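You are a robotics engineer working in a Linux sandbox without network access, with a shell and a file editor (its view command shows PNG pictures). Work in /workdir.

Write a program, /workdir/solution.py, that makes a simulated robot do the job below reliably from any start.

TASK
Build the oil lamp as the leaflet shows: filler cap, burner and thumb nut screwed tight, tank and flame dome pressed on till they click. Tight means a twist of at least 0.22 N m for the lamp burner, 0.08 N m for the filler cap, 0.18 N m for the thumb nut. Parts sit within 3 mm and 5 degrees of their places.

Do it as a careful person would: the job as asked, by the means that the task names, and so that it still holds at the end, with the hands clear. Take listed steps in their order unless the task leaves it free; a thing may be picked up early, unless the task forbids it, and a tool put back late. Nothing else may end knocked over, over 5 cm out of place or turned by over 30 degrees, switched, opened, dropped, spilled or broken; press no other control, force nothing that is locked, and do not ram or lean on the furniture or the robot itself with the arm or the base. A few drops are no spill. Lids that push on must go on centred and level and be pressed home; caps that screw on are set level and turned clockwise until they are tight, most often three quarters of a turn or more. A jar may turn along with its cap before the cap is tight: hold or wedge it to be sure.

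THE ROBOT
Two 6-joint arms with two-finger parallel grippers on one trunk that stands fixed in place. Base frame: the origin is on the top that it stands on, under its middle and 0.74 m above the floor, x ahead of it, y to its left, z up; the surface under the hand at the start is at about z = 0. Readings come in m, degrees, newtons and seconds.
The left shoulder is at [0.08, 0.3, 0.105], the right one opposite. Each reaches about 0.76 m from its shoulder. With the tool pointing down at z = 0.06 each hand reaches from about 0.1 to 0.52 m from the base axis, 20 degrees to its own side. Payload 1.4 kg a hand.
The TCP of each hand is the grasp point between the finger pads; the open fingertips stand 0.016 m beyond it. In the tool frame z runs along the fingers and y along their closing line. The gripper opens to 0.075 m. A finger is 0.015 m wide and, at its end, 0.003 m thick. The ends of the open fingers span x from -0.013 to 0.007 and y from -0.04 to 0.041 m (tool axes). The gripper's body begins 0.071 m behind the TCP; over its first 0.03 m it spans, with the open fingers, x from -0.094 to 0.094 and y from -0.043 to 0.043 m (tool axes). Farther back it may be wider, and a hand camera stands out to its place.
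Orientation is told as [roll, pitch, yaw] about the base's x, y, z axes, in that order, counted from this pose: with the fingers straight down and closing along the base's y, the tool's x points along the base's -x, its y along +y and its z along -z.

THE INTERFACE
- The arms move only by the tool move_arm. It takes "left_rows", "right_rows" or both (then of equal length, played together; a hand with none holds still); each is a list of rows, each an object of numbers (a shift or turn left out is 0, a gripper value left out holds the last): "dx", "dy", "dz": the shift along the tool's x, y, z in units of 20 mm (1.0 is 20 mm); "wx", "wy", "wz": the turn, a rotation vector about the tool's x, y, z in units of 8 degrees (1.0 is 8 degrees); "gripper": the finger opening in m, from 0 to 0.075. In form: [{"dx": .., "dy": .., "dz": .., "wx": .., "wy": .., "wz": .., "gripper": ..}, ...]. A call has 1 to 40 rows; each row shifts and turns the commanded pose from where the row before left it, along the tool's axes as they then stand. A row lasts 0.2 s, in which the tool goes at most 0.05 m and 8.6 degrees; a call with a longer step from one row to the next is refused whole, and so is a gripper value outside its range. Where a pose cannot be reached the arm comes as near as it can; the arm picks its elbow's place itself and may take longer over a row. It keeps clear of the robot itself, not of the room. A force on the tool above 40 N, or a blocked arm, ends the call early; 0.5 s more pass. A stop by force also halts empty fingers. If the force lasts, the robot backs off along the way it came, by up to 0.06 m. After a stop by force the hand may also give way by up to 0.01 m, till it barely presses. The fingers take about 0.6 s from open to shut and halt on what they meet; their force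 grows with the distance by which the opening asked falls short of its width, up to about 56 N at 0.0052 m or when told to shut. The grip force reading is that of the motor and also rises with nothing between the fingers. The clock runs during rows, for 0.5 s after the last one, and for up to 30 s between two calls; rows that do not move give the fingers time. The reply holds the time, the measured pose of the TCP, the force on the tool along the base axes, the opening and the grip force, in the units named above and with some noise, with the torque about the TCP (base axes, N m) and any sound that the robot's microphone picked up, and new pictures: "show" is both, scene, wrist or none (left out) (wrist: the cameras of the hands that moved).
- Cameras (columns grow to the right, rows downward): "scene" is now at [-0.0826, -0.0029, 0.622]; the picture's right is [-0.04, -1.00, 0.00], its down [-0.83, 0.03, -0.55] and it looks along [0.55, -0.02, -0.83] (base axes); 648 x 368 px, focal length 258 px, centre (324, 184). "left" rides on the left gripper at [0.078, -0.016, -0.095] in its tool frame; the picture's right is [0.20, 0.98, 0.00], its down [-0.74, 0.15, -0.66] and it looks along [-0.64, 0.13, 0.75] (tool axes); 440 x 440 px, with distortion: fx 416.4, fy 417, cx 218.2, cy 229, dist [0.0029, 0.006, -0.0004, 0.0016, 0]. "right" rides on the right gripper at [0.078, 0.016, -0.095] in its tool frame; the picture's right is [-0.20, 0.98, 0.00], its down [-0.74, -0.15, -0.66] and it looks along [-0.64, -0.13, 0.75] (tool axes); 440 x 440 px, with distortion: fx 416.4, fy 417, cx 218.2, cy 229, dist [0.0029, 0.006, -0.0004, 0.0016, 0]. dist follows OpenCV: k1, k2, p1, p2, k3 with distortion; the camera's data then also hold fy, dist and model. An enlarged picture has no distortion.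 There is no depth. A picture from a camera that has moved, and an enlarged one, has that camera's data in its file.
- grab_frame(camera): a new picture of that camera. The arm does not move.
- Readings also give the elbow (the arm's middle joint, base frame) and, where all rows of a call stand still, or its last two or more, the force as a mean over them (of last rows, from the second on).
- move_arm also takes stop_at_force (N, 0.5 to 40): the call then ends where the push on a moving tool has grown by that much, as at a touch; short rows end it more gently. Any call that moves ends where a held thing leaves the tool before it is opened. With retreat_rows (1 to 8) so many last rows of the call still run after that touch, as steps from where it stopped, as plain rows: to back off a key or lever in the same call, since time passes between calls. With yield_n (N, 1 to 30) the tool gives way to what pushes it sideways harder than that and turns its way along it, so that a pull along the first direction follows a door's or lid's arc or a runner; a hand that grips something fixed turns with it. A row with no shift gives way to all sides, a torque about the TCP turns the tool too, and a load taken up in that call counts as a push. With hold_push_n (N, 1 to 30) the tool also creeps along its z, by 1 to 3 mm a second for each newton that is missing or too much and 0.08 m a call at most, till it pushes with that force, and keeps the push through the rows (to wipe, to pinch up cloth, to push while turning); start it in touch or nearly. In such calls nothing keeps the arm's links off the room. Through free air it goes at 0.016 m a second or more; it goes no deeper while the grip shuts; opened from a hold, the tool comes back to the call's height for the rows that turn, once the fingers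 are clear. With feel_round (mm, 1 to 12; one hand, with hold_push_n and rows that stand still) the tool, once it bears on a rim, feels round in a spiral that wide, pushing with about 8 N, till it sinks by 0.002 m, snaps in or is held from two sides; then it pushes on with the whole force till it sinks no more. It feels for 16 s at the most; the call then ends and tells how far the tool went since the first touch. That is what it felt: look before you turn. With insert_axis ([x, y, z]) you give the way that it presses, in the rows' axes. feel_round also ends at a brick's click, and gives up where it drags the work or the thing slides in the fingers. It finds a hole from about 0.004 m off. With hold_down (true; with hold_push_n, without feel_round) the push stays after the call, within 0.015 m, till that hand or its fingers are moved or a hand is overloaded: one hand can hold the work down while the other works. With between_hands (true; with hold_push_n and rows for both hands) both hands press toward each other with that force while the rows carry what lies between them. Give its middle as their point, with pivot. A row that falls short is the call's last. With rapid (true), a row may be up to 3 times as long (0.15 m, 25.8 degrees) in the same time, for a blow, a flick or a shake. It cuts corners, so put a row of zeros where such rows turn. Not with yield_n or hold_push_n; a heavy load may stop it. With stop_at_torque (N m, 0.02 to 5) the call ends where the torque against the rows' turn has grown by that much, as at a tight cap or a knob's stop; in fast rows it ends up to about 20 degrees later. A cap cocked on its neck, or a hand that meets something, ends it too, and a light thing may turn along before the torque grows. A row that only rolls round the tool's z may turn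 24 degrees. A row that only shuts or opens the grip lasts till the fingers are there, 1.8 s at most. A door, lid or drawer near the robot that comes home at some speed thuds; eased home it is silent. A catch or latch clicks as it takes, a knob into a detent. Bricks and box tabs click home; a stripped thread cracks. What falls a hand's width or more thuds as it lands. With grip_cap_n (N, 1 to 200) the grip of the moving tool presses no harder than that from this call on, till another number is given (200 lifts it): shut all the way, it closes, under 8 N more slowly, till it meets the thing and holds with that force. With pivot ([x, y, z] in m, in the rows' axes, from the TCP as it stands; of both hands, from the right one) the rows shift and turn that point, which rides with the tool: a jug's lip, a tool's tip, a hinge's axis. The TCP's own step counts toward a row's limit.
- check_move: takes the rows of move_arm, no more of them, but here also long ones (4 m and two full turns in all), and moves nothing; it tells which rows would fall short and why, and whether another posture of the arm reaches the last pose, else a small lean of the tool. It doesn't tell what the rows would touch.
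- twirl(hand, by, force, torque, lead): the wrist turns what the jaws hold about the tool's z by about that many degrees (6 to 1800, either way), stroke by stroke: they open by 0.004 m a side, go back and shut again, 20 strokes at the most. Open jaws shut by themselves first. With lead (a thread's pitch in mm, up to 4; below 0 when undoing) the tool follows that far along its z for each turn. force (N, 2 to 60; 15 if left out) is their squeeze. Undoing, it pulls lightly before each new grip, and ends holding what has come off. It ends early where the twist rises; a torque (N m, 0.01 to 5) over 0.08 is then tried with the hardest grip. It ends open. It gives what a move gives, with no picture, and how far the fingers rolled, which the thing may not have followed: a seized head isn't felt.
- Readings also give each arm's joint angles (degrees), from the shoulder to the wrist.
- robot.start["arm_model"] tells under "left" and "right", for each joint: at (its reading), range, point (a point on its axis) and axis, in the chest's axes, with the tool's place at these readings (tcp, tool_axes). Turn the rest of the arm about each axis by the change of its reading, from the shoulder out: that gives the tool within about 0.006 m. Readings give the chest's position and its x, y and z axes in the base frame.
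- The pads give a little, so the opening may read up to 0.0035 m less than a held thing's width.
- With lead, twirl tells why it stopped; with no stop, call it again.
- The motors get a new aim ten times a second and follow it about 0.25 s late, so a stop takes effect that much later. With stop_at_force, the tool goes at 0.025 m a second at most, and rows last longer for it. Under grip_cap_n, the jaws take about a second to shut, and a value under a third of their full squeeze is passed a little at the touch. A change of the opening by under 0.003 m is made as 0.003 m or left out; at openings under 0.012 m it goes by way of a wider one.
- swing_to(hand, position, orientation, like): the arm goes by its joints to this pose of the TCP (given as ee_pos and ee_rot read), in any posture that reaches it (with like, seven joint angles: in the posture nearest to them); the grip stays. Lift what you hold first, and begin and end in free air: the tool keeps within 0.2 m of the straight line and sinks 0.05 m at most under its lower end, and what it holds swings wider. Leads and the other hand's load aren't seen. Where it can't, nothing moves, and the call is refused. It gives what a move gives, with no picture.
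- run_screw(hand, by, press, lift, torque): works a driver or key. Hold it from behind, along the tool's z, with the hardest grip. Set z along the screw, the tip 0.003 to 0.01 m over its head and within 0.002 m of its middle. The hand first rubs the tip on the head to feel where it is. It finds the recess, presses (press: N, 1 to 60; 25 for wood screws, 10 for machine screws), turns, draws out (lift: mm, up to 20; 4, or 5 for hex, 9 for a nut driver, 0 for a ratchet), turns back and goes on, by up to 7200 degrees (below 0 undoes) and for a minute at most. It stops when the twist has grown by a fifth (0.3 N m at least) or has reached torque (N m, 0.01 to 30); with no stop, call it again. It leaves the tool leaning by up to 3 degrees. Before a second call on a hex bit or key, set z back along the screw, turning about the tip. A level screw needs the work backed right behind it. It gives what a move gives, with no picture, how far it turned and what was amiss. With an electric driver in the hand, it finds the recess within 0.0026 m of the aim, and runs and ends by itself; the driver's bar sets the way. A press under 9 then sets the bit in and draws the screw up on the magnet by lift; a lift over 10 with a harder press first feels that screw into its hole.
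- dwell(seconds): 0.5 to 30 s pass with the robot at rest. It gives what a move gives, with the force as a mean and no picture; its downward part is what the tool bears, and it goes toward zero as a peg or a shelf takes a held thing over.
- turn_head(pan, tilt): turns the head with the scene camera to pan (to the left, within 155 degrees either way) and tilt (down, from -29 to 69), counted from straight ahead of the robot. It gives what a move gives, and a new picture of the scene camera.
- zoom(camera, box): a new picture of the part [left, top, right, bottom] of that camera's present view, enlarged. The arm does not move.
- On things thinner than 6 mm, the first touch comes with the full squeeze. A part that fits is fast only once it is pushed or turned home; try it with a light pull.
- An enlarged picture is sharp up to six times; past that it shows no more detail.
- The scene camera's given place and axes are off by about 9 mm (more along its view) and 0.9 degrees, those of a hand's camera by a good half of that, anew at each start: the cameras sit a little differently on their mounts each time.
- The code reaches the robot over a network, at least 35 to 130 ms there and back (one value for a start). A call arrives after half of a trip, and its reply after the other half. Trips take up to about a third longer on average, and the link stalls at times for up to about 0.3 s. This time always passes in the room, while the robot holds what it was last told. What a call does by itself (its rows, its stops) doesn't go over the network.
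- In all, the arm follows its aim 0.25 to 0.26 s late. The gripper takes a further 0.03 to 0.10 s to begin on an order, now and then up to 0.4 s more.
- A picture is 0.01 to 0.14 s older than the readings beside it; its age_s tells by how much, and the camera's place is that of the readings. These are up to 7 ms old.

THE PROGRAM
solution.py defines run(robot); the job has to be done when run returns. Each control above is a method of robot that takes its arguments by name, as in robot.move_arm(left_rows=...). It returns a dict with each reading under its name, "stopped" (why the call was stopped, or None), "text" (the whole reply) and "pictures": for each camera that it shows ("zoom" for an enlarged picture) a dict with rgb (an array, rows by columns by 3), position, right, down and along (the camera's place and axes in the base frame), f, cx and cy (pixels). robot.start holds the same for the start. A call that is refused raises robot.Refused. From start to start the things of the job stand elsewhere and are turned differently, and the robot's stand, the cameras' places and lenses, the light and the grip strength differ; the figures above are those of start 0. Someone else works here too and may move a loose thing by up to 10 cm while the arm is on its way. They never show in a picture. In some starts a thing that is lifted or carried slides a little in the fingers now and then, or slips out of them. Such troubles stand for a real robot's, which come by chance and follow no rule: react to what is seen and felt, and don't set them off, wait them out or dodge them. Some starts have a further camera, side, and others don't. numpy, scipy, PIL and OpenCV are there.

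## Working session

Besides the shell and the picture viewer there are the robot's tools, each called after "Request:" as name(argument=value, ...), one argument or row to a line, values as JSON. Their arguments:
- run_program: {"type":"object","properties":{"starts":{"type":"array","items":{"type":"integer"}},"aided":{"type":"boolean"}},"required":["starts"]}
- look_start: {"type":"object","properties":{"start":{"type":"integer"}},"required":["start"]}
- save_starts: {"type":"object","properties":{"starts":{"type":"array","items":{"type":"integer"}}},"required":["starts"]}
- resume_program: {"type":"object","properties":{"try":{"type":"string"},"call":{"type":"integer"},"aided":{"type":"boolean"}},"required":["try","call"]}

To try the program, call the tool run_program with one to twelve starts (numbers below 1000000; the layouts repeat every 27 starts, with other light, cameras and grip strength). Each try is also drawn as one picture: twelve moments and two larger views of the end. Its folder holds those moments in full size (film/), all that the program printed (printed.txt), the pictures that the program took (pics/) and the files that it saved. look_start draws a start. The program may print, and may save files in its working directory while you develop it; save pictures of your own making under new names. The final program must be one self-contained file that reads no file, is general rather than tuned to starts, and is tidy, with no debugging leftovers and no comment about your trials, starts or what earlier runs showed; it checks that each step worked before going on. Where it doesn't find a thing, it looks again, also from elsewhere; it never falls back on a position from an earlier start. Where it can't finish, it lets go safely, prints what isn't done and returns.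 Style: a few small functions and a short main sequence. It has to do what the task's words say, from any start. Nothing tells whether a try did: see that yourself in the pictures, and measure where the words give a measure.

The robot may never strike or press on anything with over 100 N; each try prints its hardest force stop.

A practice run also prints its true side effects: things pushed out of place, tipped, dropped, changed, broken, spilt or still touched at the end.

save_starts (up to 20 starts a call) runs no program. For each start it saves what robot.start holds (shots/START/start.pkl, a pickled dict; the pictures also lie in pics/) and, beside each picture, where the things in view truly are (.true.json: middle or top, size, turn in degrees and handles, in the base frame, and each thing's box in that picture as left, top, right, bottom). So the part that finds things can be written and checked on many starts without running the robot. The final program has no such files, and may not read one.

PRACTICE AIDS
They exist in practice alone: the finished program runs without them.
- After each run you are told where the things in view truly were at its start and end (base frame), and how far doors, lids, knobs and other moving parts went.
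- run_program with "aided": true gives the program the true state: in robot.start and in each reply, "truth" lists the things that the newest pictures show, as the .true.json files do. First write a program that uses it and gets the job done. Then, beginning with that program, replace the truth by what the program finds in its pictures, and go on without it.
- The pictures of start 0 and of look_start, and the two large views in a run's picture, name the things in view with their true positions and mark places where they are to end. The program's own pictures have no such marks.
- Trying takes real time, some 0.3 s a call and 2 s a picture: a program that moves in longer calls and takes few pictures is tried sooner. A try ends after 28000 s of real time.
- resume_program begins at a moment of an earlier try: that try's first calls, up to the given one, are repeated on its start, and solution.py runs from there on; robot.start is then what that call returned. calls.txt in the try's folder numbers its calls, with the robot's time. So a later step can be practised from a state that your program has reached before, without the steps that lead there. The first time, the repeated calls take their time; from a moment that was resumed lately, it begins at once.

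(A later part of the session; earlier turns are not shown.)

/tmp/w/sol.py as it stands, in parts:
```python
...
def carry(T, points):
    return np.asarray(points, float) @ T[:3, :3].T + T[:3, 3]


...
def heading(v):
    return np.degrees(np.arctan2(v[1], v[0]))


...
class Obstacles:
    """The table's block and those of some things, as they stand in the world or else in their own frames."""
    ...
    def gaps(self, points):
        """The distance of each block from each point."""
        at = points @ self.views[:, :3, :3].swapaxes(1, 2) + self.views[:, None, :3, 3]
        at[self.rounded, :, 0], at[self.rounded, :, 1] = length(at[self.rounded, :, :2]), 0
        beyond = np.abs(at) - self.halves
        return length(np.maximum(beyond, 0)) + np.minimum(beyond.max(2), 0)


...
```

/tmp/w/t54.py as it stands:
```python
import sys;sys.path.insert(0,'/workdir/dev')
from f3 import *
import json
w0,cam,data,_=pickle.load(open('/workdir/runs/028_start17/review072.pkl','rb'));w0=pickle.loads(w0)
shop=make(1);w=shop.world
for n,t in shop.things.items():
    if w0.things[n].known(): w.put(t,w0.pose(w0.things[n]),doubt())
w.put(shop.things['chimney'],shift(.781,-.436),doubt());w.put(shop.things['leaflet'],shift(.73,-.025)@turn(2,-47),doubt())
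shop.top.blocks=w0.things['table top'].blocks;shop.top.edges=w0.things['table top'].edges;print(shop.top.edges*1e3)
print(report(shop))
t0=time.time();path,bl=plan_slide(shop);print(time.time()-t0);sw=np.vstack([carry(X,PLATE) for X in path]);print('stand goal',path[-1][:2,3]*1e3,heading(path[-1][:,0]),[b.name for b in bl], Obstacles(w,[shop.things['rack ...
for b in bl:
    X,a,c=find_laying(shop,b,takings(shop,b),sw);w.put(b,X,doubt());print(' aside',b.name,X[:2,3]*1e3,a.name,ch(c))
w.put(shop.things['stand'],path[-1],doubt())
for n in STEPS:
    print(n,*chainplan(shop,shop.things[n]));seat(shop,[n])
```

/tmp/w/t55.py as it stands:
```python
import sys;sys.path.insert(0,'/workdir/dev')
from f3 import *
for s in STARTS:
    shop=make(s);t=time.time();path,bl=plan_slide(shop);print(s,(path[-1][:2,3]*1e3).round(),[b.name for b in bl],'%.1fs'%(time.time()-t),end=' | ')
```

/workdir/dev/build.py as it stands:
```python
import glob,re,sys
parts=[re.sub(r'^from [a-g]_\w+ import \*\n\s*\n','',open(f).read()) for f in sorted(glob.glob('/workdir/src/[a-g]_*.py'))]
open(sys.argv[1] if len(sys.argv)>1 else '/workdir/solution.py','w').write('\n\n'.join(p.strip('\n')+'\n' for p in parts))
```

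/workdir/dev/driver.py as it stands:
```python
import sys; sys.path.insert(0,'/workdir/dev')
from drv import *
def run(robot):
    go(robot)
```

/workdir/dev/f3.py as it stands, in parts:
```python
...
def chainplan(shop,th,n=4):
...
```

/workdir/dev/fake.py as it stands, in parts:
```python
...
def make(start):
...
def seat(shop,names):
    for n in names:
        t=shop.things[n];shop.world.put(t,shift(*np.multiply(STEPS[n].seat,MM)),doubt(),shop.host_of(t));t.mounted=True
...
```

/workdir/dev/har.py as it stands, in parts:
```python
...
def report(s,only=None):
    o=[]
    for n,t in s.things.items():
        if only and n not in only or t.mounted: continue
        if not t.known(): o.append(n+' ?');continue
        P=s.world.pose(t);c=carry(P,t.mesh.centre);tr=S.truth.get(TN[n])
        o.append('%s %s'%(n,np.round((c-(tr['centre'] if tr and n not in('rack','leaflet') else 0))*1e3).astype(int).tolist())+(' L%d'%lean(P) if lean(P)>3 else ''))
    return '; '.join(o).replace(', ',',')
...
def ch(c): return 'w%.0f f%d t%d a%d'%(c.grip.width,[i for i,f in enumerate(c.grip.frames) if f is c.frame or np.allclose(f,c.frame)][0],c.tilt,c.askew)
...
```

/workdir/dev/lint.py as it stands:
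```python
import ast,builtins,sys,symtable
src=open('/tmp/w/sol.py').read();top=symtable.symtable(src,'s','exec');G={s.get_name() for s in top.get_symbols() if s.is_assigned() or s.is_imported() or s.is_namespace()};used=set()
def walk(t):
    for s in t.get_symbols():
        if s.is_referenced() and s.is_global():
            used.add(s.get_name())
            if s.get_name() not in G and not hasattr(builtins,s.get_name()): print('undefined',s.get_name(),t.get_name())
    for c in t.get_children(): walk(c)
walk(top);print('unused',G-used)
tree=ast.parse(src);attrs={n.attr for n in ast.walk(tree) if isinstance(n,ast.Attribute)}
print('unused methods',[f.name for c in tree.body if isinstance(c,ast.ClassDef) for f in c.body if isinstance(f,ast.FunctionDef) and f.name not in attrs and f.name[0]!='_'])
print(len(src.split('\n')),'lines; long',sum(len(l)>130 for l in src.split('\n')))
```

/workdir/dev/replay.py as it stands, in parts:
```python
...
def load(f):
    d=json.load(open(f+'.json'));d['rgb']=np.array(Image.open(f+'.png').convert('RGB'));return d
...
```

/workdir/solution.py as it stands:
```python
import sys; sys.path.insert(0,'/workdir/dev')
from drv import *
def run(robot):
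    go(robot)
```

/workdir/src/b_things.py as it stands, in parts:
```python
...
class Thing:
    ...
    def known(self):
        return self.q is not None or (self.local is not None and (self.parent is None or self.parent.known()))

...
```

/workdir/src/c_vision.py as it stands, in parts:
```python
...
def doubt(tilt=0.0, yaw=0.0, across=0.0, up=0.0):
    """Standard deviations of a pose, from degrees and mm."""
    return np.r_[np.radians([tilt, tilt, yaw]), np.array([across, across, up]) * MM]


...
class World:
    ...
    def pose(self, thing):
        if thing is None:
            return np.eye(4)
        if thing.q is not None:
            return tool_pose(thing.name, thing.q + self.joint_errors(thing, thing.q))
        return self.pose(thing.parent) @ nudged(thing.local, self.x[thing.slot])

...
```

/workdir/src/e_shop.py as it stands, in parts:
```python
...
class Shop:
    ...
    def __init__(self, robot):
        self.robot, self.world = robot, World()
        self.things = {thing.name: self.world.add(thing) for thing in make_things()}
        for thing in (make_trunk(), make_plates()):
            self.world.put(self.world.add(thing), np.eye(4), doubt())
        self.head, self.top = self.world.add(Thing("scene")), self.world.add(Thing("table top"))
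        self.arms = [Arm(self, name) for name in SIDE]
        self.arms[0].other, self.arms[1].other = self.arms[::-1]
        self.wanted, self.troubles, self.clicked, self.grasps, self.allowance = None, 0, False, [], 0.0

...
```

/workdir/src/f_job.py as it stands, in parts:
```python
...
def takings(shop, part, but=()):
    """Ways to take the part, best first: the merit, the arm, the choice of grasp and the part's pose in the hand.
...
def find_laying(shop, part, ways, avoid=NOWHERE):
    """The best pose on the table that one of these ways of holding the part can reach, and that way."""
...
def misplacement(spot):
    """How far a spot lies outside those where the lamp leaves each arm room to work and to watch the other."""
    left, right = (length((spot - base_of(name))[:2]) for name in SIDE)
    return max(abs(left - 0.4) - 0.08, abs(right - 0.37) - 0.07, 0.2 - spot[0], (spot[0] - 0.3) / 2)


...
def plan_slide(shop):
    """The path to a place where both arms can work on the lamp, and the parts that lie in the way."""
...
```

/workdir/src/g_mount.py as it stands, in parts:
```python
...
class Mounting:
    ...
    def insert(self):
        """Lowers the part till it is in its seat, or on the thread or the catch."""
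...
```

```bash
cd /workdir; cat dev/f3.py dev/drv.py; cat dev/har.py; cat dev/sum.sh
```

```text
from fake import *
def settled(th,X):
    if th.name in ANGULAR: return X
    r=min(RESTS[th.name],key=lambda r:abs(r[0]-lean(X)));return shift(*X[:2,3])@resting(th,r,heading(X[:,2])-90)@turn(2,37)
def chainplan(shop,th,n=4):
    shop.wanted=th
    o=[]
    for k in range(n):
        t=time.time();a,c=plan_mount(shop,th)
        if a: return o+['MOUNT '+a.name[0]+' '+ch(c)]
        W=takings(shop,th)
        if not W: return o+['NO TAKING']
        try: X,a,c=find_laying(shop,th,W)
        except Trouble as e: return o+[str(e).upper()]
        o+=['lay %s L%.0f r%.0f %s %s (%.0fs)'%((X[:2,3]*1e3).round(),lean(X),np.degrees(np.arcsin(X[2,0])),a.name[0],ch(c),time.time()-t)];shop.world.put(th,settled(th,X),doubt())
    return o+['LOOP']
if __name__=='__main__':
    for s in ():
        shop=make(s);place(shop);seat(shop,list(STEPS)[:7]);print(s,*chainplan(shop,shop.things['reflector']))
    rng=np.random.default_rng(0)
    for n in sys.argv[1:]:
      for rest in RESTS[n][n!='wick':]:
        for k in range(3):
            shop=make(1);place(shop);seat(shop,list(STEPS)[:list(STEPS).index(n)]);th=shop.things[n];shop.wanted=th
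            sp,room=free_spots(shop,th,NOWHERE);sp=sp[length(sp-(.25,0,0))<.33];p=sp[rng.integers(len(sp))]
            shop.world.put(th,shift(*p)@resting(th,rest,rng.uniform(0,360)),doubt());print(n,rest,(p[:2]*1e3).round(),*chainplan(shop,th))
from har import *
def final(shop):
    o=[]
    for n in STEPS:
        t=shop.things[n]
        if t.known() and t.mounted: o.append('%s %.1f/%.1f/%.1f'%(n,*off_seat(shop,t)))
    T('== final',' '.join(o))
_build=g_mount.build
def build(shop,part):
    S.part=part.name+':'
    if part.name=='tank': calib(shop);T(report(shop));checkpoint(shop,'ready')
    r=_build(shop,part);T('== built',part.name,r,'t%.0f real %.0f cpu %.0f'%(S.sim,time.time()-S.t0,time.process_time()));S.shop=shop
    return r
g_mount.build=build
def go(robot):
    try: g_mount.run(Proxy(robot));final(S.shop)
    except Exception:
        import traceback;T('!! CRASH\n'+'\n'.join(l[:160] for l in traceback.format_exc().split('\n') if '^^' not in l and 'har.py' not in l and "T('>'" not in l)[-900:])
def twist_probe(n):
    f=Screwing.tighten
    def g(sc):
        f(sc);arm=sc.arm;s0=sc.spin();A=arm.aim;ax=shift(*(arm.aim@inverse(sc.grasp))[:3,3]);o=[]
        for k in range(1,n):
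            r=arm.play([ax@turn(2,-1.5*k)@inverse(ax)@A]*4);o.append('%.1f:%.1f/%.2f'%(1.5*k,wrapped(s0-sc.spin()),r[arm.name+'_torque'][2])+extra(r))
        T('== TW',sc.part.name,*o);arm.relax()
    Screwing.tighten=g
"""dev harness: tracing, checkpoints"""
import sys,time,pickle,os,glob,re
sys.path[:0]=['/workdir/src','/workdir/dev']
import importlib
import f_job,e_shop,d_arm,c_vision
from f_job import *
try:
    import g_mount
    from g_mount import *
except ImportError: pass
from PIL import Image
np.set_printoptions(precision=1,suppress=True,linewidth=200)
TN={'leaflet':'leaflet','stand':'lamp stand','tank':'oil tank','rack':'lamp wick','reflector':'tin reflector','cap':'filler cap','washer':'cork washer','burner':'lamp burner','wick':'lamp wick','collar':'chimney collar','dome':'flame dome','nut':'thumb nut','chimney':'glass chimney'}
class S: n=0;f=None;shop=None;truth={};t0=time.time();pics=0;last=None;sim=0;save=True;raw=False
def T(*a):
    if S.f is None: S.f=open('trace.txt','a',buffering=1)
    print(*a,file=S.f)
def extra(r):
    return re.sub(r'stops so far[^|]*|; the commanded pose (is )?now[^|]*| \((left|right) hand\)|the force on the tool changed by as much as was asked','',' | '.join(l for l in r['text'].split('\n') if l.strip() and not l.startswith(('left_','right_','chest','head pan','truth','time:')) and 'joints allow' not in l and 'pics/' not in l))[:400]
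class Proxy:
    def __init__(s,robot): s.r=robot;s.start=robot.start;s.Refused=robot.Refused
    def __getattr__(s,name):
        if name.startswith('__') or name=='r': raise AttributeError(name)
        def f(**kw):
            r=getattr(s.r,name)(**kw);S.n+=1;S.last=r
            for t in r.get('truth',[]) or []: S.truth[t['name']]=t
            if name in('zoom','check_move'): return r
            h='left' if 'left_rows' in kw or kw.get('hand')=='left' else 'right';rows=kw.get(h+'_rows',[]);S.sim=r.get('time',0)
            o={k:(np.round(v,3).tolist() if not isinstance(v,(bool,str)) else v) for k,v in kw.items() if not k.endswith('rows')}
            T('#%d t%.0f %s %s n%d'%(S.n,S.sim,name.replace('move_arm',''),h[0].upper(),len(rows)),o or '','p',np.array(r[h+'_ee_pos'])*1e3,'F',np.array(r.get(h+'_mean force',r[h+'_wrist_force'])),'M',np.round(r[h+'_torque'],2).tolist(),'g%.1f/%.0f'%(r[h+'_finger_gap']*1e3,r[h+'_grasp_force']),extra(r))
            return r
        return f
def draw(w,pic,things,rgb,k=1):
    im=np.asarray(rgb).astype(np.uint8).copy()
    for t,ok in things:
        if not t.known(): continue
        P,n=w.edge_points(pic,t,160);uv=pic.pixels(carry(w.seen_from(pic.camera,t),P))
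        for u in np.round(uv).astype(int): im[u[1]-1:u[1]+1,u[0]-1:u[0]+1]=(0,255,255) if ok else (255,0,0)
    return im
_zoom=Shop.zoom
def zoom(s,*a):
    d=_zoom(s,*a);S.data=d;return d
Shop.zoom=zoom
_fit=Shop.fit;FITS=[]
def fit(s,pic,th,*a):
    S.pic=pic;b=s.world.seen_from(pic.camera,th);q=_fit(s,pic,th,*a);a=s.world.seen_from(pic.camera,th)
    if q: FITS.append((th,'%s %.2f/%.1f'%(th.name.split()[-1],q,1e3*length(carry(a,th.mesh.centre)-carry(b,th.mesh.centre)))))
    return q
Shop.fit=fit
_look=Shop.look
def look(s,cam,point,radius,things=()):
    FITS.clear()
    if S.raw: pre=pickle.dumps(s.world)
    seen=_look(s,cam,point,radius,things);pic=S.pic;miss=[t for t in things if t not in seen]
    T('  #%d look %s:'%(S.n,cam.name[0].upper()),', '.join(f for _,f in FITS),'MISS '+' '.join(t.name for t in miss) if miss else '')
    if S.save: Image.fromarray(draw(s.world,pic,[(t,1) for t in seen]+[(t,0) for t in miss],S.data['rgb'])).save('v%03d.jpg'%S.n,quality=88)
    if S.raw or (miss and things and things[-1] in miss): pickle.dump((pre if S.raw else pickle.dumps(s.world),cam.name,S.data,[t.name for t in things]),open('raw%03d.pkl'%S.n,'wb'))
    return seen
Shop.look=look
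_survey=Shop.survey;_over=Shop.overview
def overview(s,*a,**k):
    S.ov=_over(s,*a,**k);return S.ov
Shop.overview=overview
def survey(s,*a,**k):
    try: return _survey(s,*a,**k)
    finally:
        S.pic=None
        if getattr(S,'ov',None) is not None:
            Image.fromarray(draw(s.world,S.ov,[(t,1) for t in s.things.values()],S.ov.rgb)).save('v%03d_survey.jpg'%S.n,quality=85);S.ov=None
        T('  survey',report(s))
Shop.survey=survey
_find=Shop.find
def find(s,pic,th,*a,**k):
    t=time.time();r=_find(s,pic,th,*a,**k);FINDS.append(th.name)
    S.pic=None
    if not r or S.n>23 or time.time()-t>6: T('  find',th.name,r,'%.1fs'%(time.time()-t))
    return r
Shop.find=find
def report(s,only=None):
    o=[]
    for n,t in s.things.items():
        if only and n not in only or t.mounted: continue
        if not t.known(): o.append(n+' ?');continue
        P=s.world.pose(t);c=carry(P,t.mesh.centre);tr=S.truth.get(TN[n])
        o.append('%s %s'%(n,np.round((c-(tr['centre'] if tr and n not in('rack','leaflet') else 0))*1e3).astype(int).tolist())+(' L%d'%lean(P) if lean(P)>3 else ''))
    return '; '.join(o).replace(', ',',')
def traced(mod,name,show=lambda *a,**k:''):
    f=getattr(mod,name)
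    def g(*a,**k):
        T('>',name,*[x.name for x in a if hasattr(x,'name')],*[ch(x) for x in a if isinstance(x,Choice)],'(real %.0fs)'%(time.time()-S.t0));return f(*a,**k)
    for m in (f_job,sys.modules.get('g_mount'),sys.modules[__name__]):
        if m and hasattr(m,name): setattr(m,name,g)
for n in('take','lay_down','let_go','slide_on','set_aside'): traced(f_job,n)
for n in('mount','recover','recheck'): traced(g_mount,n)
traced(f_job,'unload');traced(g_mount,'make_room')
def gprint(*a):
    T('!!',getattr(S,'part',''),*a)
    if a and isinstance(a[0],Exception) and not isinstance(a[0],Trouble):
        import traceback;T('!! Error\n'+'\n'.join(l[:160] for l in traceback.format_exc().split('\n') if '^^' not in l and 'har.py' not in l and "T('>'" not in l)[-900:])
g_mount.print=gprint
_bear=Shop.take_bearings
def take_bearings(s,pic):
    x=s.world.x;data=S.data;ok=_bear(s,pic);w=s.world;sv=w.x,w.P;FITS.clear()
    seen=[(t,s.fit(pic,t)) for t in s.things.values() if t.known() and t.name!='leaflet'];w.x,w.P=sv
    T('  #%d bearings'%S.n,pic.camera.name,ok,', '.join(f for _,f in FITS))
    pic.camera.name=='scene' or Image.fromarray(draw(w,pic,seen,data['rgb'])).save('v%03d.jpg'%S.n,quality=88)
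    if S.raw: pickle.dump((pickle.dumps(w),pic.camera.name,data,[]),open('raw%03d.pkl'%S.n,'wb'))
    return ok
Shop.take_bearings=take_bearings
_follow=Arm.follow
def follow(s,path,*a,**k):
    q0=s.hand.q;r=_follow(s,path,*a,**k)
    if S.joints: T('     dq',np.round(s.readings(path[-1])-q0,2).tolist(),'err',np.round(s.hand.q-s.readings(path[-1]),2).tolist(),s.way.astype(int).tolist())
    return r
Arm.follow=follow;S.joints=False
def rel(job):
    X=inverse(job.shop.seat_of(job.part))@job.world.pose(job.part);w=job.world
    tr=S.truth.get(TN[job.part.name]);th=S.truth.get(TN[job.host.name])
    e=''
    if tr and th and job.host.name!='stand':
        d=carry(w.pose(job.part),job.part.mesh.centre)-carry(w.pose(job.host),job.host.mesh.centre)-np.subtract(tr['centre'],th['centre']);e='err %s ttilt %s'%(d*1e3,tr.get('tilt'))
    return 'rel %s lean %.1f yaw %.0f %s'%(X[:3,3]*1e3,lean(X),heading(X[:,0]),e)
def traced_m(name):
    f=getattr(Mounting,name)
    def g(s,*a,**k):
        r=f(s,*a,**k);T('  <',name,*[round(x,1) for x in a if np.isscalar(x)],rel(s));return r
    setattr(Mounting,name,g)
for n in('measure','push','finish'): traced_m(n)
def traced_s(name):
    f=getattr(Screwing,name)
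    def g(s,*a,**k):
        r=f(s,*a,**k);tr=S.truth.get(TN[s.part.name]);T('  <',name,a,r and (r[0],round(r[1])),'level %.2f'%s.level,'off %.1f %.1f %.1f'%off_seat(s.shop,s.part),'true z %.1f yaw %.0f'%(tr['centre'][2]*1e3,tr['yaw']) if tr else '');return r
    setattr(Screwing,name,g)
for n in('stroke','regrip'): traced_s(n)
def checkpoint(shop,tag,**kw):
    r=shop.robot;shop.robot=None
    pickle.dump((shop,S.n,S.truth,kw),open('cp_%s.pkl'%tag,'wb'));shop.robot=r;T('== checkpoint',tag,'call',S.n)
def restore(robot,run,tag):
    shop,S.n,S.truth,kw=pickle.load(open('/workdir/runs/%s/cp_%s.pkl'%(run,tag),'rb'));shop.robot=Proxy(robot)
    for n,t in shop.things.items():
        new={x.name:x for x in make_things()}[n];t.mesh,t.blocks=new.mesh,new.blocks
    return shop
def calib(shop):
    for a in shop.arms:
        x=shop.world.x;sd=np.sqrt(np.diag(shop.world.P))
        T('  calib',a.name,np.degrees(x[a.hand.slot][:6]).round(2).tolist(),'sd',np.degrees(sd[a.hand.slot][:6]).round(2).tolist(),'cam',np.degrees(x[a.camera.slot][:3]).round(2).tolist(),(x[a.camera.slot][3:]*1e3).round(1).tolist())
def ch(c): return 'w%.0f f%d t%d a%d'%(c.grip.width,[i for i,f in enumerate(c.grip.frames) if f is c.frame or np.allclose(f,c.frame)][0],c.tilt,c.askew)
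_rec=g_mount.recover
def recover(shop):
    r=shop.robot;shop.robot=None;pickle.dump((shop,dict(S.truth)),open('trouble%03d.pkl'%S.n,'wb'));shop.robot=r
    return _rec(shop)
g_mount.recover=recover
_review=Shop.review
def review(s,pic,*a,**k):
    data=S.data;w=pickle.dumps(s.world) if pic.camera.name!='scene' else None;n=len(FINDS);gone=_review(s,pic,*a,**k)
    if len(FINDS)>n and w:
        T('  #%d review'%S.n,'gone',[t.name for t in gone],report(s,FINDS[n:]))
        Image.fromarray(draw(s.world,pic,[(t,1) for t in s.in_view()],data['rgb'])).save('v%03d_review.jpg'%S.n,quality=88)
        pickle.dump((w,pic.camera.name,data,dict(S.truth)),open('review%03d.pkl'%S.n,'wb'))
    return gone
Shop.review=review;FINDS=[]
_adm=f_job.admitted
def admitted(shop,arm,choice,tool,spare):
    r=_adm(shop,arm,choice,tool,spare);T('  ask',arm.name[0],ch(choice),spare,r);return r
f_job.admitted=admitted
_route=Arm.admits
def admits(s,path):
    r=_route(s,path)
    if not r and sys._getframe(1).f_code.co_name=='route': T('  route refused',s.name,S.last['text'][:200].replace('\n',' | ') if S.last else '')
    return r
Arm.admits=admits
#!/bin/bash
# summary of a batch
for d in /workdir/runs/$1_start*; do echo "--- ${d##*/}: $(grep '^== built' $d/trace.txt | awk '{printf "%s%s %s ", $3, ($4=="True"?"":"(NO)"), $5}')"; grep '^!!\|^== final\|^back\|Error' $d/trace.txt | uniq -c | cut -c5-200; done
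```

```bash
cd /tmp/w; export OMP_NUM_THREADS=1; (timeout 500 python3 t54.py > o1.txt 2>&1 & timeout 500 python3 t55.py > o2.txt 2>&1; wait); cat o1.txt o2.txt
```

```text
[[-440. -470.]
 [ 940.  370.]]
stand [285,-208,105]; tank [72,-96,33]; rack [203,71,50]; leaflet [730,-25,131]; cap [412,-534,8]; washer [255,17,19] L3; burner [482,-232,22]; wick [206,68,60]; collar [654,-400,10]; dome [218,-417,19]; nut [425,-278,7]; chimney [781,-436,80]; reflector [382,-17,16] L51
12.44138765335083
stand goal [ 310. -160.] -123.47688139368798 ['nut'] 0.027052413293782662
 aside nut [ 375. -400.] right w26 f3 t30 a0
tank MOUNT r w58 f1 t0 a0
cap MOUNT r w25 f21 t10 a0
washer MOUNT r w50 f9 t10 a0
burner MOUNT r w44 f1 t10 a0
wick MOUNT r w9 f3 t30 a0
collar MOUNT r w58 f23 t35 a0
dome MOUNT r w36 f20 t15 a0
reflector MOUNT l w16 f0 t65 a0
nut MOUNT r w26 f0 t35 a0
chimney MOUNT r w40 f23 t80 a0
0 [290. -60.] ['chimney'] 2.9s | 1 [250.  -0.] ['cap'] 2.1s | 2 [ 310. -120.] ['dome'] 4.6s | 3 [210. -20.] ['collar'] 2.8s | 4 [270.  20.] [] 0.5s | 6 [270.  -0.] ['collar'] 2.0s | 7 [230.  20.] ['chimney'] 2.6s | 8 [250.  -0.] [] 0.3s | 9 [250.  -0.] ['dome'] 2.2s | 10 [270.  -0.] ['chimney'] 2.0s | 11 [290. -20.] [] 1.1s | 12 [210. -40.] ['burner', 'reflector'] 3.2s | 
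```

```bash
cd /tmp/w; export OMP_NUM_THREADS=1; cat /workdir/dev/fake.py | head -50; cat > t61.py <<'EOF'
import sys;sys.path.insert(0,'/workdir/dev')
from f3 import *
s0,_,_,_=pickle.load(open('/workdir/runs/%s/cp_ready.pkl'%sys.argv[1],'rb'));w0=s0.world
shop=make(1);w=shop.world
for n,t in shop.things.items():
    if w0.things[n].known(): w.put(t,w0.pose(w0.things[n]),doubt())
shop.top.blocks=w0.things['table top'].blocks;shop.top.edges=w0.things['table top'].edges;print(shop.top.edges*1e3)
print(report(shop));shop.wanted=shop.things['tank']
t0=time.time();path,bl=plan_slide(shop);print(time.time()-t0);sw=np.vstack([carry(X,PLATE) for X in path]);print('stand goal',path[-1][:2,3]*1e3,heading(path[-1][:,0]),[b.name for b in bl], Obstacles(w,[shop.things['rack']]).gaps(sw)[1:].min())
for b in bl:
    X,a,c=find_laying(shop,b,takings(shop,b),sw);w.put(b,X,doubt());print(' aside',b.name,X[:2,3]*1e3,heading(X[:,0]),a.name,ch(c))
w.put(shop.things['stand'],path[-1],doubt());shop.allowance = max(misplacement(path[-1][:3, 3]), 0)
for n in STEPS:
    print(n,*chainplan(shop,shop.things[n]));seat(shop,[n])
EOF
(timeout 550 python3 t61.py 030_start23 > o1.txt 2>&1 & timeout 550 python3 /workdir/dev/f3.py cap reflector > o2.txt 2>&1; wait); cat o1.txt o2.txt
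```

```text
"""kinematic stand-in robot with the true world given: checks the planning code only"""
from har import *
def make(start):
    import json
    p=pickle.load(open('/workdir/shots/%d/start.pkl'%start,'rb'))
    L=pickle.load(open('/workdir/runs/013_start%d/log.pkl'%start,'rb'));tr={t['name']:t for e in L[:2] for t in e['truth']}
    class R:
        start=p
        check_move=lambda **k:{'text':''}
    shop=Shop(R);w=shop.world
    for n,th in shop.things.items():
        t=tr[TN[n]]
        X=shift(*t['centre'])@turn(2,t['yaw'])@turn(0,-t['tilt'])@turn(2,-46.6*(t['tilt']==90))@shift(*-th.mesh.centre) if n=='reflector' else shift(*t['centre'][:2],0 if n=='rack' else t['centre'][2]-t['size'][2]/2)@turn(2,t['yaw'])
        if n=='washer' and t['tilt']>5: X=shift(*t['centre'][:2],.018)
        w.put(th,X,doubt())
    for a in shop.arms: a.hand.q=PARKED.copy();a.grip=lambda *a:None
    shop.park=lambda *a:None
    shop.top.edges=np.array([(-.4,-.5),(1,.3)]);w.put(shop.top,np.eye(4),doubt(),shop.things['rack'])
    return shop
STARTS=(0,1,2,3,4,6,7,8,9,10,11,12)
def place(shop,spot=(.25,0,0)):
    w=shop.world;spot=np.array(spot);st=shop.things['stand'];w.put(st,shift(*spot)@turn(2,heading(spot-base_of('left'))-62),doubt())
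def seat(shop,names):
    for n in names:
        t=shop.things[n];shop.world.put(t,shift(*np.multiply(STEPS[n].seat,MM)),doubt(),shop.host_of(t));t.mounted=True
if __name__=='__main__':
  for s in STARTS:
    shop=make(s);place(shop);seat(shop,list(STEPS)[:7]);th=shop.things['reflector'];t=time.time();W=takings(shop,th);t1=time.time()-t
    o=[s,'roll %.0f'%np.degrees(np.arcsin(shop.world.pose(th)[2,0])),'sleeve',sum(w[2].grip.width>5 for w in W),'rim',sum(w[2].grip.width<5 for w in W),W and '%.1f %s %s'%(W[0][0],W[0][1].name,ch(W[0][2])),'%.1fs'%t1]
    t=time.time();a,c=plan_mount(shop,th);o+=['| direct',a and a.name+' '+ch(c),'%.1fs'%(time.time()-t)]
    t=time.time()
    try: X,a,c=find_laying(shop,th,W[:40]);o+=['| lay',X[:2,3]*1e3,a.name,ch(c)]
    except Trouble as e: o+=[e]
    print(*o,'%.1fs'%(time.time()-t))
[[-440. -470.]
 [ 940.  370.]]
stand [386,-185,105]; tank [135,62,33]; rack [414,94,49]; leaflet [610,-319,133]; cap [169,-353,7]; washer [416,21,11]; burner [329,-374,22]; wick [416,90,59]; collar [150,-207,10]; dome [421,-350,19]; nut [453,-583,7]; chimney [418,-432,80]; reflector [412,299,13] L51
2.753340005874634
stand goal [ 290. -100.] -122.10109816138545 [] 0.025878090237406007
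tank lay [175. 100.] L0 r0 l w58 f0 t-10 a0 (1s) MOUNT r w58 f1 t10 a0
cap MOUNT r w25 f19 t5 a0
washer MOUNT l w50 f20 t15 a0
burner MOUNT r w44 f22 t20 a0
wick MOUNT l w9 f1 t35 a0
collar MOUNT r w58 f0 t10 a0
dome MOUNT r w36 f18 t25 a0
reflector MOUNT l w16 f0 t65 a0
nut MOUNT r w26 f22 t35 a0
chimney MOUNT r w40 f2 t40 a0
cap (90, 0) [450. 100.] lay [350. 152.] L15 r-0 l w25 f18 t-55 a0 (1s) MOUNT l w25 f2 t10 a0
cap (90, 0) [350. 100.] lay [350. 152.] L15 r-0 l w25 f18 t-50 a0 (1s) MOUNT l w25 f2 t10 a0
cap (90, 0) [125. 150.] MOUNT l w25 f6 t50 a0
cap (180, 0) [100.   0.] lay [324. 207.] L105 r-14 l w25 f17 t-140 a0 (3s) MOUNT r w25 f16 t-50 a0
cap (180, 0) [300. 175.] lay [296. 181.] L105 r-69 l w25 f23 t145 a0 (2s) MOUNT r w25 f16 t-50 a0
cap (180, 0) [ 350. -200.] lay [ 353. -444.] L105 r75 r w25 f0 t-140 a0 (3s) MOUNT r w25 f4 t55 a0
reflector (90, 46.6) [325. 200.] lay [360. 182.] L52 r0 l w6 f11 t15 a0 (1s) MOUNT l w16 f0 t60 a0
reflector (90, 46.6) [500. 175.] lay [410. 157.] L52 r0 l w6 f11 t0 a0 (2s) MOUNT l w16 f0 t65 a0
reflector (90, 46.6) [275. 275.] lay [219. 586.] L52 r0 l w6 f11 t0 a0 (2s) MOUNT l w16 f0 t60 a0
reflector (90, -46.6) [450. 150.] lay [394. 140.] L90 r47 l w6 f22 t0 a0 (1s) lay [437. 145.] L52 r0 r w6 f4 t15 a0 (2s) MOUNT l w16 f0 t65 a0
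reflector (90, -46.6) [450. 125.] lay [394. 140.] L90 r47 l w6 f20 t-15 a-20 (1s) lay [437. 145.] L52 r0 r w6 f4 t15 a0 (2s) MOUNT l w16 f0 t65 a0
reflector (90, -46.6) [ 250. -325.] lay [437. 145.] L52 r0 r w6 f4 t30 a0 (1s) MOUNT l w16 f0 t65 a0
reflector (90, 0) [225. 200.] MOUNT l w16 f0 t65 a0
reflector (90, 0) [ 275. -325.] lay [415. 152.] L32 r0 r w16 f0 t75 a0 (2s) MOUNT l w16 f0 t60 a0
reflector (90, 0) [200. 200.] MOUNT l w16 f0 t70 a0
reflector (-90, 0) [225. 275.] lay [160. 647.] L12 r0 l w16 f0 t-65 a-20 (2s) lay [116. 633.] L52 r0 l w6 f11 t0 a0 (3s) MOUNT l w16 f0 t60 a0
reflector (-90, 0) [250. 275.] lay [113. 666.] L12 r0 l w16 f1 t60 a-20 (2s) lay [137. 629.] L52 r0 l w6 f2 t0 a0 (3s) MOUNT l w16 f0 t60 a0
reflector (-90, 0) [350. 150.] lay [358. 137.] L12 r0 r w16 f0 t-50 a10 (2s) MOUNT l w16 f0 t60 a0
```

```bash
cd /workdir; python3 dev/build.py /tmp/w/sol.py && python3 dev/lint.py; cp -r src bak/src_031; cp dev/driver.py solution.py; df -h /workdir | tail -1; du -sh runs
```

```text
unused {'run'}
unused methods []
2366 lines; long 6
/dev/vda        252G  6.9G   75G   9% /
5.4G	runs
```

Request:
run_program(
  starts=[25,26,50,44,42,43],
)

```text
start 25: the program ran to its end; ended at 2117 s after 1251 calls; force stops 1, the hardest at 41 N; side effects: none; picture: runs/031_start25/film.png
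truly, at the start (base frame, m): lamp stand middle [0.353, -0.29, 0.106], turned -58.0 degrees; cork washer middle [0.403, -0.062, 0.016], turned -87.0 degrees; lamp wick middle [0.405, -0.005, 0.06], turned -90.0 degrees; chimney collar middle [0.085, -0.457, 0.01], turned 21.0 degrees; glass chimney middle [0.38, -0.681, 0.08], turned -1.0 degrees; tin reflector middle [0.455, 0.128, 0.016], turned -163.0 degrees; oil tank middle [0.133, -0.034, 0.033], turned 176.0 degrees; lamp burner middle [0.321, -0.545, 0.022], turned -134.0 degrees; flame dome middle [0.295, -0.633, 0.02], turned 155.0 degrees; filler cap middle [0.514, -0.61, 0.008], turned 64.0 degrees; thumb nut middle [0.271, -0.107, 0.007], turned -118.0 degrees
truly, at the end (base frame, m): lamp stand middle [0.209, -0.026, 0.106], turned -117.0 degrees; cork washer middle [0.188, 0.001, 0.062], turned -113.0 degrees; chimney collar middle [0.189, 0.002, 0.092], turned -156.0 degrees; glass chimney middle [0.19, 0.003, 0.166], turned 46.0 degrees; tin reflector middle [0.257, -0.032, 0.147], turned -118.0 degrees; oil tank middle [0.181, -0.011, 0.043], turned -118.0 degrees; lamp burner middle [0.188, 0.003, 0.086], turned -63.0 degrees; flame dome middle [0.188, 0.003, 0.108], turned -125.0 degrees; filler cap middle [0.16, -0.052, 0.068], turned -165.0 degrees; thumb nut middle [0.27, -0.039, 0.207], turned -149.0 degrees

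start 26: the program ran to its end; ended at 1566 s after 939 calls; force stops 0; side effects: none; picture: runs/031_start26/film.png
truly, at the start (base frame, m): lamp stand middle [0.315, -0.025, 0.106], turned -11.0 degrees; cork washer middle [0.355, 0.175, 0.02], turned -90.0 degrees; lamp wick middle [0.355, 0.245, 0.06], turned -90.0 degrees; chimney collar middle [0.281, -0.338, 0.01], turned 172.0 degrees; glass chimney middle [0.426, -0.425, 0.08], turned 3.0 degrees; tin reflector middle [0.463, 0.371, 0.016], turned -93.0 degrees; oil tank middle [0.134, 0.092, 0.033], turned -158.0 degrees; lamp burner middle [0.241, -0.204, 0.022], turned -63.0 degrees; flame dome middle [0.35, -0.396, 0.02], turned 96.0 degrees; thumb nut middle [0.497, 0.081, 0.007], turned -149.0 degrees; leaflet middle [0.591, -0.168, 0.133], turned -91.0 degrees
truly, at the end (base frame, m): lamp stand middle [0.264, -0.038, 0.106], turned -112.0 degrees; cork washer middle [0.241, -0.011, 0.062], turned -111.0 degrees; lamp wick middle [0.24, -0.013, 0.066], turned -175.0 degrees; chimney collar middle [0.241, -0.013, 0.092], turned -77.0 degrees; glass chimney middle [0.241, -0.013, 0.166], turned 30.0 degrees; tin reflector middle [0.313, -0.04, 0.147], turned -112.0 degrees; oil tank middle [0.235, -0.027, 0.043], turned -111.0 degrees; lamp burner middle [0.241, -0.012, 0.086], turned 26.0 degrees; flame dome middle [0.241, -0.012, 0.108], turned 129.0 degrees; filler cap middle [0.218, -0.069, 0.068], turned -7.0 degrees; thumb nut middle [0.327, -0.045, 0.207], turned -150.0 degrees

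start 50: the program ran to its end; ended at 1795 s after 1127 calls; force stops 0; side effects: none; picture: runs/031_start50/film.png
truly, at the start (base frame, m): lamp stand middle [0.38, -0.175, 0.106], turned 151.0 degrees; cork washer middle [0.405, 0.025, 0.02], turned -90.0 degrees; lamp wick middle [0.405, 0.095, 0.06], turned -90.0 degrees; chimney collar middle [0.144, -0.202, 0.01], turned -141.0 degrees; glass chimney middle [0.412, -0.424, 0.08], turned 18.0 degrees; tin reflector middle [0.4, 0.304, 0.016], turned -15.0 degrees; oil tank middle [0.127, 0.065, 0.033], turned 18.0 degrees; lamp burner middle [0.323, -0.366, 0.022], turned -68.0 degrees; flame dome middle [0.415, -0.341, 0.02], turned -78.0 degrees; filler cap middle [0.164, -0.346, 0.008], turned 6.0 degrees; thumb nut middle [0.45, -0.575, 0.007], turned -77.0 degrees
truly, at the end (base frame, m): lamp stand middle [0.304, -0.09, 0.106], turned -125.0 degrees; cork washer middle [0.288, -0.059, 0.062], turned -52.0 degrees; chimney collar middle [0.288, -0.06, 0.092], turned 9.0 degrees; glass chimney middle [0.287, -0.06, 0.166], turned 43.0 degrees; tin reflector middle [0.351, -0.104, 0.147], turned -126.0 degrees; oil tank middle [0.279, -0.072, 0.043], turned -126.0 degrees; lamp burner middle [0.289, -0.059, 0.086], turned -21.0 degrees; flame dome middle [0.289, -0.059, 0.108], turned 42.0 degrees; filler cap middle [0.252, -0.11, 0.068], turned -176.0 degrees; thumb nut middle [0.363, -0.113, 0.207], turned -39.0 degrees

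start 44: the program ran to its end; ended at 1978 s after 1156 calls; force stops 0; side effects: none; picture: runs/031_start44/film.png
truly, at the start (base frame, m): lamp stand middle [0.301, -0.205, 0.106], turned -24.0 degrees; cork washer middle [0.269, 0.021, 0.02], turned -45.0 degrees; lamp wick middle [0.219, 0.071, 0.06], turned -45.0 degrees; chimney collar middle [0.675, -0.389, 0.01], turned 116.0 degrees; glass chimney middle [0.781, -0.436, 0.08], turned 0.0 degrees; tin reflector middle [0.396, -0.011, 0.016], turned -167.0 degrees; oil tank middle [0.088, -0.096, 0.033], turned -113.0 degrees; lamp burner middle [0.5, -0.224, 0.022], turned 6.0 degrees; flame dome middle [0.239, -0.414, 0.02], turned 0.0 degrees; filler cap middle [0.435, -0.526, 0.008], turned 113.0 degrees; thumb nut middle [0.444, -0.27, 0.007], turned 131.0 degrees; leaflet middle [0.698, -0.044, 0.133], turned -46.0 degrees
truly, at the end (base frame, m): lamp stand middle [0.391, -0.125, 0.106], turned -106.0 degrees; cork washer middle [0.366, -0.101, 0.062], turned -116.0 degrees; chimney collar middle [0.366, -0.101, 0.092], turned 104.0 degrees; glass chimney middle [0.368, -0.1, 0.166], turned 17.0 degrees; tin reflector middle [0.44, -0.123, 0.147], turned -106.0 degrees; oil tank middle [0.361, -0.116, 0.043], turned -107.0 degrees; lamp burner middle [0.366, -0.101, 0.086], turned -114.0 degrees; flame dome middle [0.366, -0.101, 0.108], turned 107.0 degrees; filler cap middle [0.348, -0.161, 0.068], turned -153.0 degrees; thumb nut middle [0.454, -0.127, 0.207], turned 167.0 degrees

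start 42: the program ran to its end; ended at 1909 s after 1143 calls; force stops 0; side effects: none; picture: runs/031_start42/film.png
truly, at the start (base frame, m): lamp stand middle [0.377, -0.019, 0.106], turned -169.0 degrees; cork washer middle [0.405, 0.175, 0.02], turned -90.0 degrees; lamp wick middle [0.405, 0.245, 0.06], turned -90.0 degrees; chimney collar middle [0.328, -0.436, 0.01], turned 144.0 degrees; glass chimney middle [0.203, -0.171, 0.08], turned -10.0 degrees; tin reflector middle [0.416, 0.387, 0.018], turned -90.0 degrees; oil tank middle [0.185, 0.055, 0.033], turned -24.0 degrees; lamp burner middle [0.247, -0.298, 0.022], turned 174.0 degrees; flame dome middle [0.399, -0.265, 0.02], turned 59.0 degrees; filler cap middle [0.233, -0.071, 0.008], turned -165.0 degrees; thumb nut middle [0.371, -0.177, 0.007], turned 98.0 degrees; leaflet middle [0.649, -0.16, 0.133], turned -87.0 degrees
truly, at the end (base frame, m): lamp stand middle [0.285, 0.012, 0.106], turned -122.0 degrees; cork washer middle [0.268, 0.042, 0.062], turned -53.0 degrees; lamp wick middle [0.268, 0.041, 0.066], turned -144.0 degrees; chimney collar middle [0.267, 0.041, 0.092], turned -69.0 degrees; glass chimney middle [0.268, 0.042, 0.166], turned 26.0 degrees; tin reflector middle [0.333, 0.001, 0.147], turned -122.0 degrees; oil tank middle [0.259, 0.028, 0.043], turned -122.0 degrees; lamp burner middle [0.267, 0.042, 0.086], turned -67.0 degrees; flame dome middle [0.267, 0.042, 0.108], turned 93.0 degrees; filler cap middle [0.235, -0.011, 0.068], turned -173.0 degrees; thumb nut middle [0.346, -0.007, 0.207], turned 147.0 degrees

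start 43: the program ran to its end; ended at 1713 s after 1210 calls; force stops 0; side effects: none; picture: runs/031_start43/film.png
truly, at the start (base frame, m): lamp stand middle [0.354, -0.036, 0.106], turned -175.0 degrees; cork washer middle [0.408, 0.236, 0.016], turned -91.0 degrees; lamp wick middle [0.405, 0.295, 0.06], turned -90.0 degrees; chimney collar middle [0.467, -0.431, 0.01], turned -70.0 degrees; glass chimney middle [0.353, -0.219, 0.08], turned 149.0 degrees; tin reflector middle [0.38, 0.432, 0.017], turned -51.0 degrees; oil tank middle [0.277, 0.163, 0.033], turned -104.0 degrees; lamp burner middle [0.166, 0.001, 0.022], turned 149.0 degrees; flame dome middle [0.267, -0.337, 0.02], turned 10.0 degrees; filler cap middle [0.072, -0.158, 0.008], turned 69.0 degrees; thumb nut middle [0.486, 0.019, 0.007], turned 59.0 degrees; leaflet middle [0.646, -0.211, 0.133], turned -88.0 degrees
truly, at the end (base frame, m): lamp stand middle [0.242, -0.016, 0.106], turned -134.0 degrees; cork washer middle [0.229, 0.017, 0.062], turned -94.0 degrees; lamp wick middle [0.23, 0.016, 0.066], turned -168.0 degrees; chimney collar middle [0.23, 0.016, 0.092], turned 30.0 degrees; glass chimney middle [0.231, 0.017, 0.166], turned 168.0 degrees; tin reflector middle [0.286, -0.037, 0.147], turned -134.0 degrees; oil tank middle [0.219, 0.005, 0.043], turned -134.0 degrees; lamp burner middle [0.23, 0.017, 0.086], turned -132.0 degrees; flame dome middle [0.23, 0.017, 0.108], turned 104.0 degrees; filler cap middle [0.187, -0.028, 0.068], turned 71.0 degrees; thumb nut middle [0.297, -0.047, 0.207], turned -4.0 degrees
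```

```bash
cd /workdir; bash dev/sum.sh 031; cat runs/031_start*/printed.txt | cut -c1-200 | head -30
```

```text
--- 031_start25: tank t440 cap t675 washer t754 burner t981 wick t1071 collar t1187 dome t1280 reflector t1474 nut t2001 chimney t2089 
  1 !! cap: the right arm was stopped: stopped in row 3 (right hand): the force on the tool passed its limit at 41 N (the readings are from after the stop); the commanded pose is now the measured 
  1 !! nut: the nut has shifted in the grip
  1 !! nut: the nut is not where it was
  1 !! chimney: the lamp is built
  1 == final tank 1.0/0.5/0.4 cap 0.1/0.6/0.7 washer 1.5/0.2/0.2 burner 0.2/0.7/0.1 wick 1.0/-0.2/0.5 collar 0.9/0.2/0.0 dome 0.2/-0.1/0.3 reflector 0.9/0.5/1.3 nut 0.4/0.6/0.4 chimney 0.9/-0.1/0.
--- 031_start26: tank t238 cap t421 washer t491 burner t726 wick t804 collar t877 dome t957 reflector t1054 nut t1453 chimney t1542 
  1 !! chimney: the lamp is built
  1 == final tank 0.9/0.4/0.3 cap 0.1/0.6/0.3 washer 1.0/0.1/0.1 burner 0.2/0.5/0.2 wick 0.7/-0.1/0.3 collar 0.5/0.0/0.3 dome 0.2/-0.0/0.7 reflector 1.1/0.7/1.5 nut 0.2/1.4/0.5 chimney 0.5/0.2/0.3
--- 031_start42: tank t377 cap t569 washer t638 burner t891 wick t963 collar t1049 dome t1136 reflector t1417 nut t1815 chimney t1887 
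  1 !! reflector: the left arm was stopped: stopped in row 12 (left hand): the held thing left the tool; the commanded pose is now the measured one
  1 !! reflector: the reflector is not where it was
  1 !! chimney: the lamp is built
  1 == final tank 0.4/0.1/0.2 cap 0.2/0.6/0.5 washer 0.5/0.2/0.1 burner 0.3/0.5/0.4 wick 0.9/-0.0/0.3 collar 1.2/0.2/0.3 dome 0.1/0.1/0.1 reflector 1.1/0.6/1.6 nut 0.5/0.9/1.0 chimney 1.3/-0.6/0.2
--- 031_start43: tank t265 cap t575 washer t636 burner t849 wick t923 collar t1006 dome t1098 reflector t1187 nut t1562 chimney t1691 
  2 !! cap: the right arm was stopped: out of reach
  1 !! chimney: the lamp is built
  1 == final tank 1.0/0.5/0.1 cap 0.1/0.6/0.5 washer 1.2/0.1/0.1 burner 0.1/0.7/0.1 wick 0.6/-0.1/0.5 collar 0.6/0.4/0.4 dome 0.2/-0.2/0.8 reflector 0.9/0.5/1.1 nut 0.3/1.1/0.4 chimney 1.1/-1.2/0.
--- 031_start44: tank t487 cap t683 washer t772 burner t1008 wick t1116 collar t1196 dome t1294 reflector t1400 nut t1871 chimney t1955 
  1 !! nut: the nut is not where it was
  1 !! chimney: the lamp is built
  1 == final tank 0.8/0.5/0.3 cap 0.1/0.6/0.8 washer 0.4/0.2/0.2 burner 0.0/0.7/0.3 wick 0.8/-0.1/0.3 collar 1.3/0.3/0.8 dome 0.1/-0.2/1.0 reflector 1.4/0.8/2.0 nut 0.4/0.8/0.5 chimney 1.2/-0.3/1.
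--- 031_start50: tank t248 cap t453 washer t552 burner t773 wick t867 collar t1140 dome t1227 reflector t1318 nut t1688 chimney t1774 
  1 !! collar: the collar is not where it was
  1 !! collar: a pose is out of reach
  1 !! chimney: the lamp is built
  1 == final tank 0.6/0.2/0.1 cap 0.1/0.6/0.8 washer 0.6/0.2/0.1 burner 0.3/0.7/0.1 wick 0.8/-0.2/0.2 collar 1.1/0.5/0.2 dome 0.2/-0.1/0.7 reflector 1.0/0.5/1.3 nut 0.3/1.3/1.3 chimney 1.0/-0.0/0.
```

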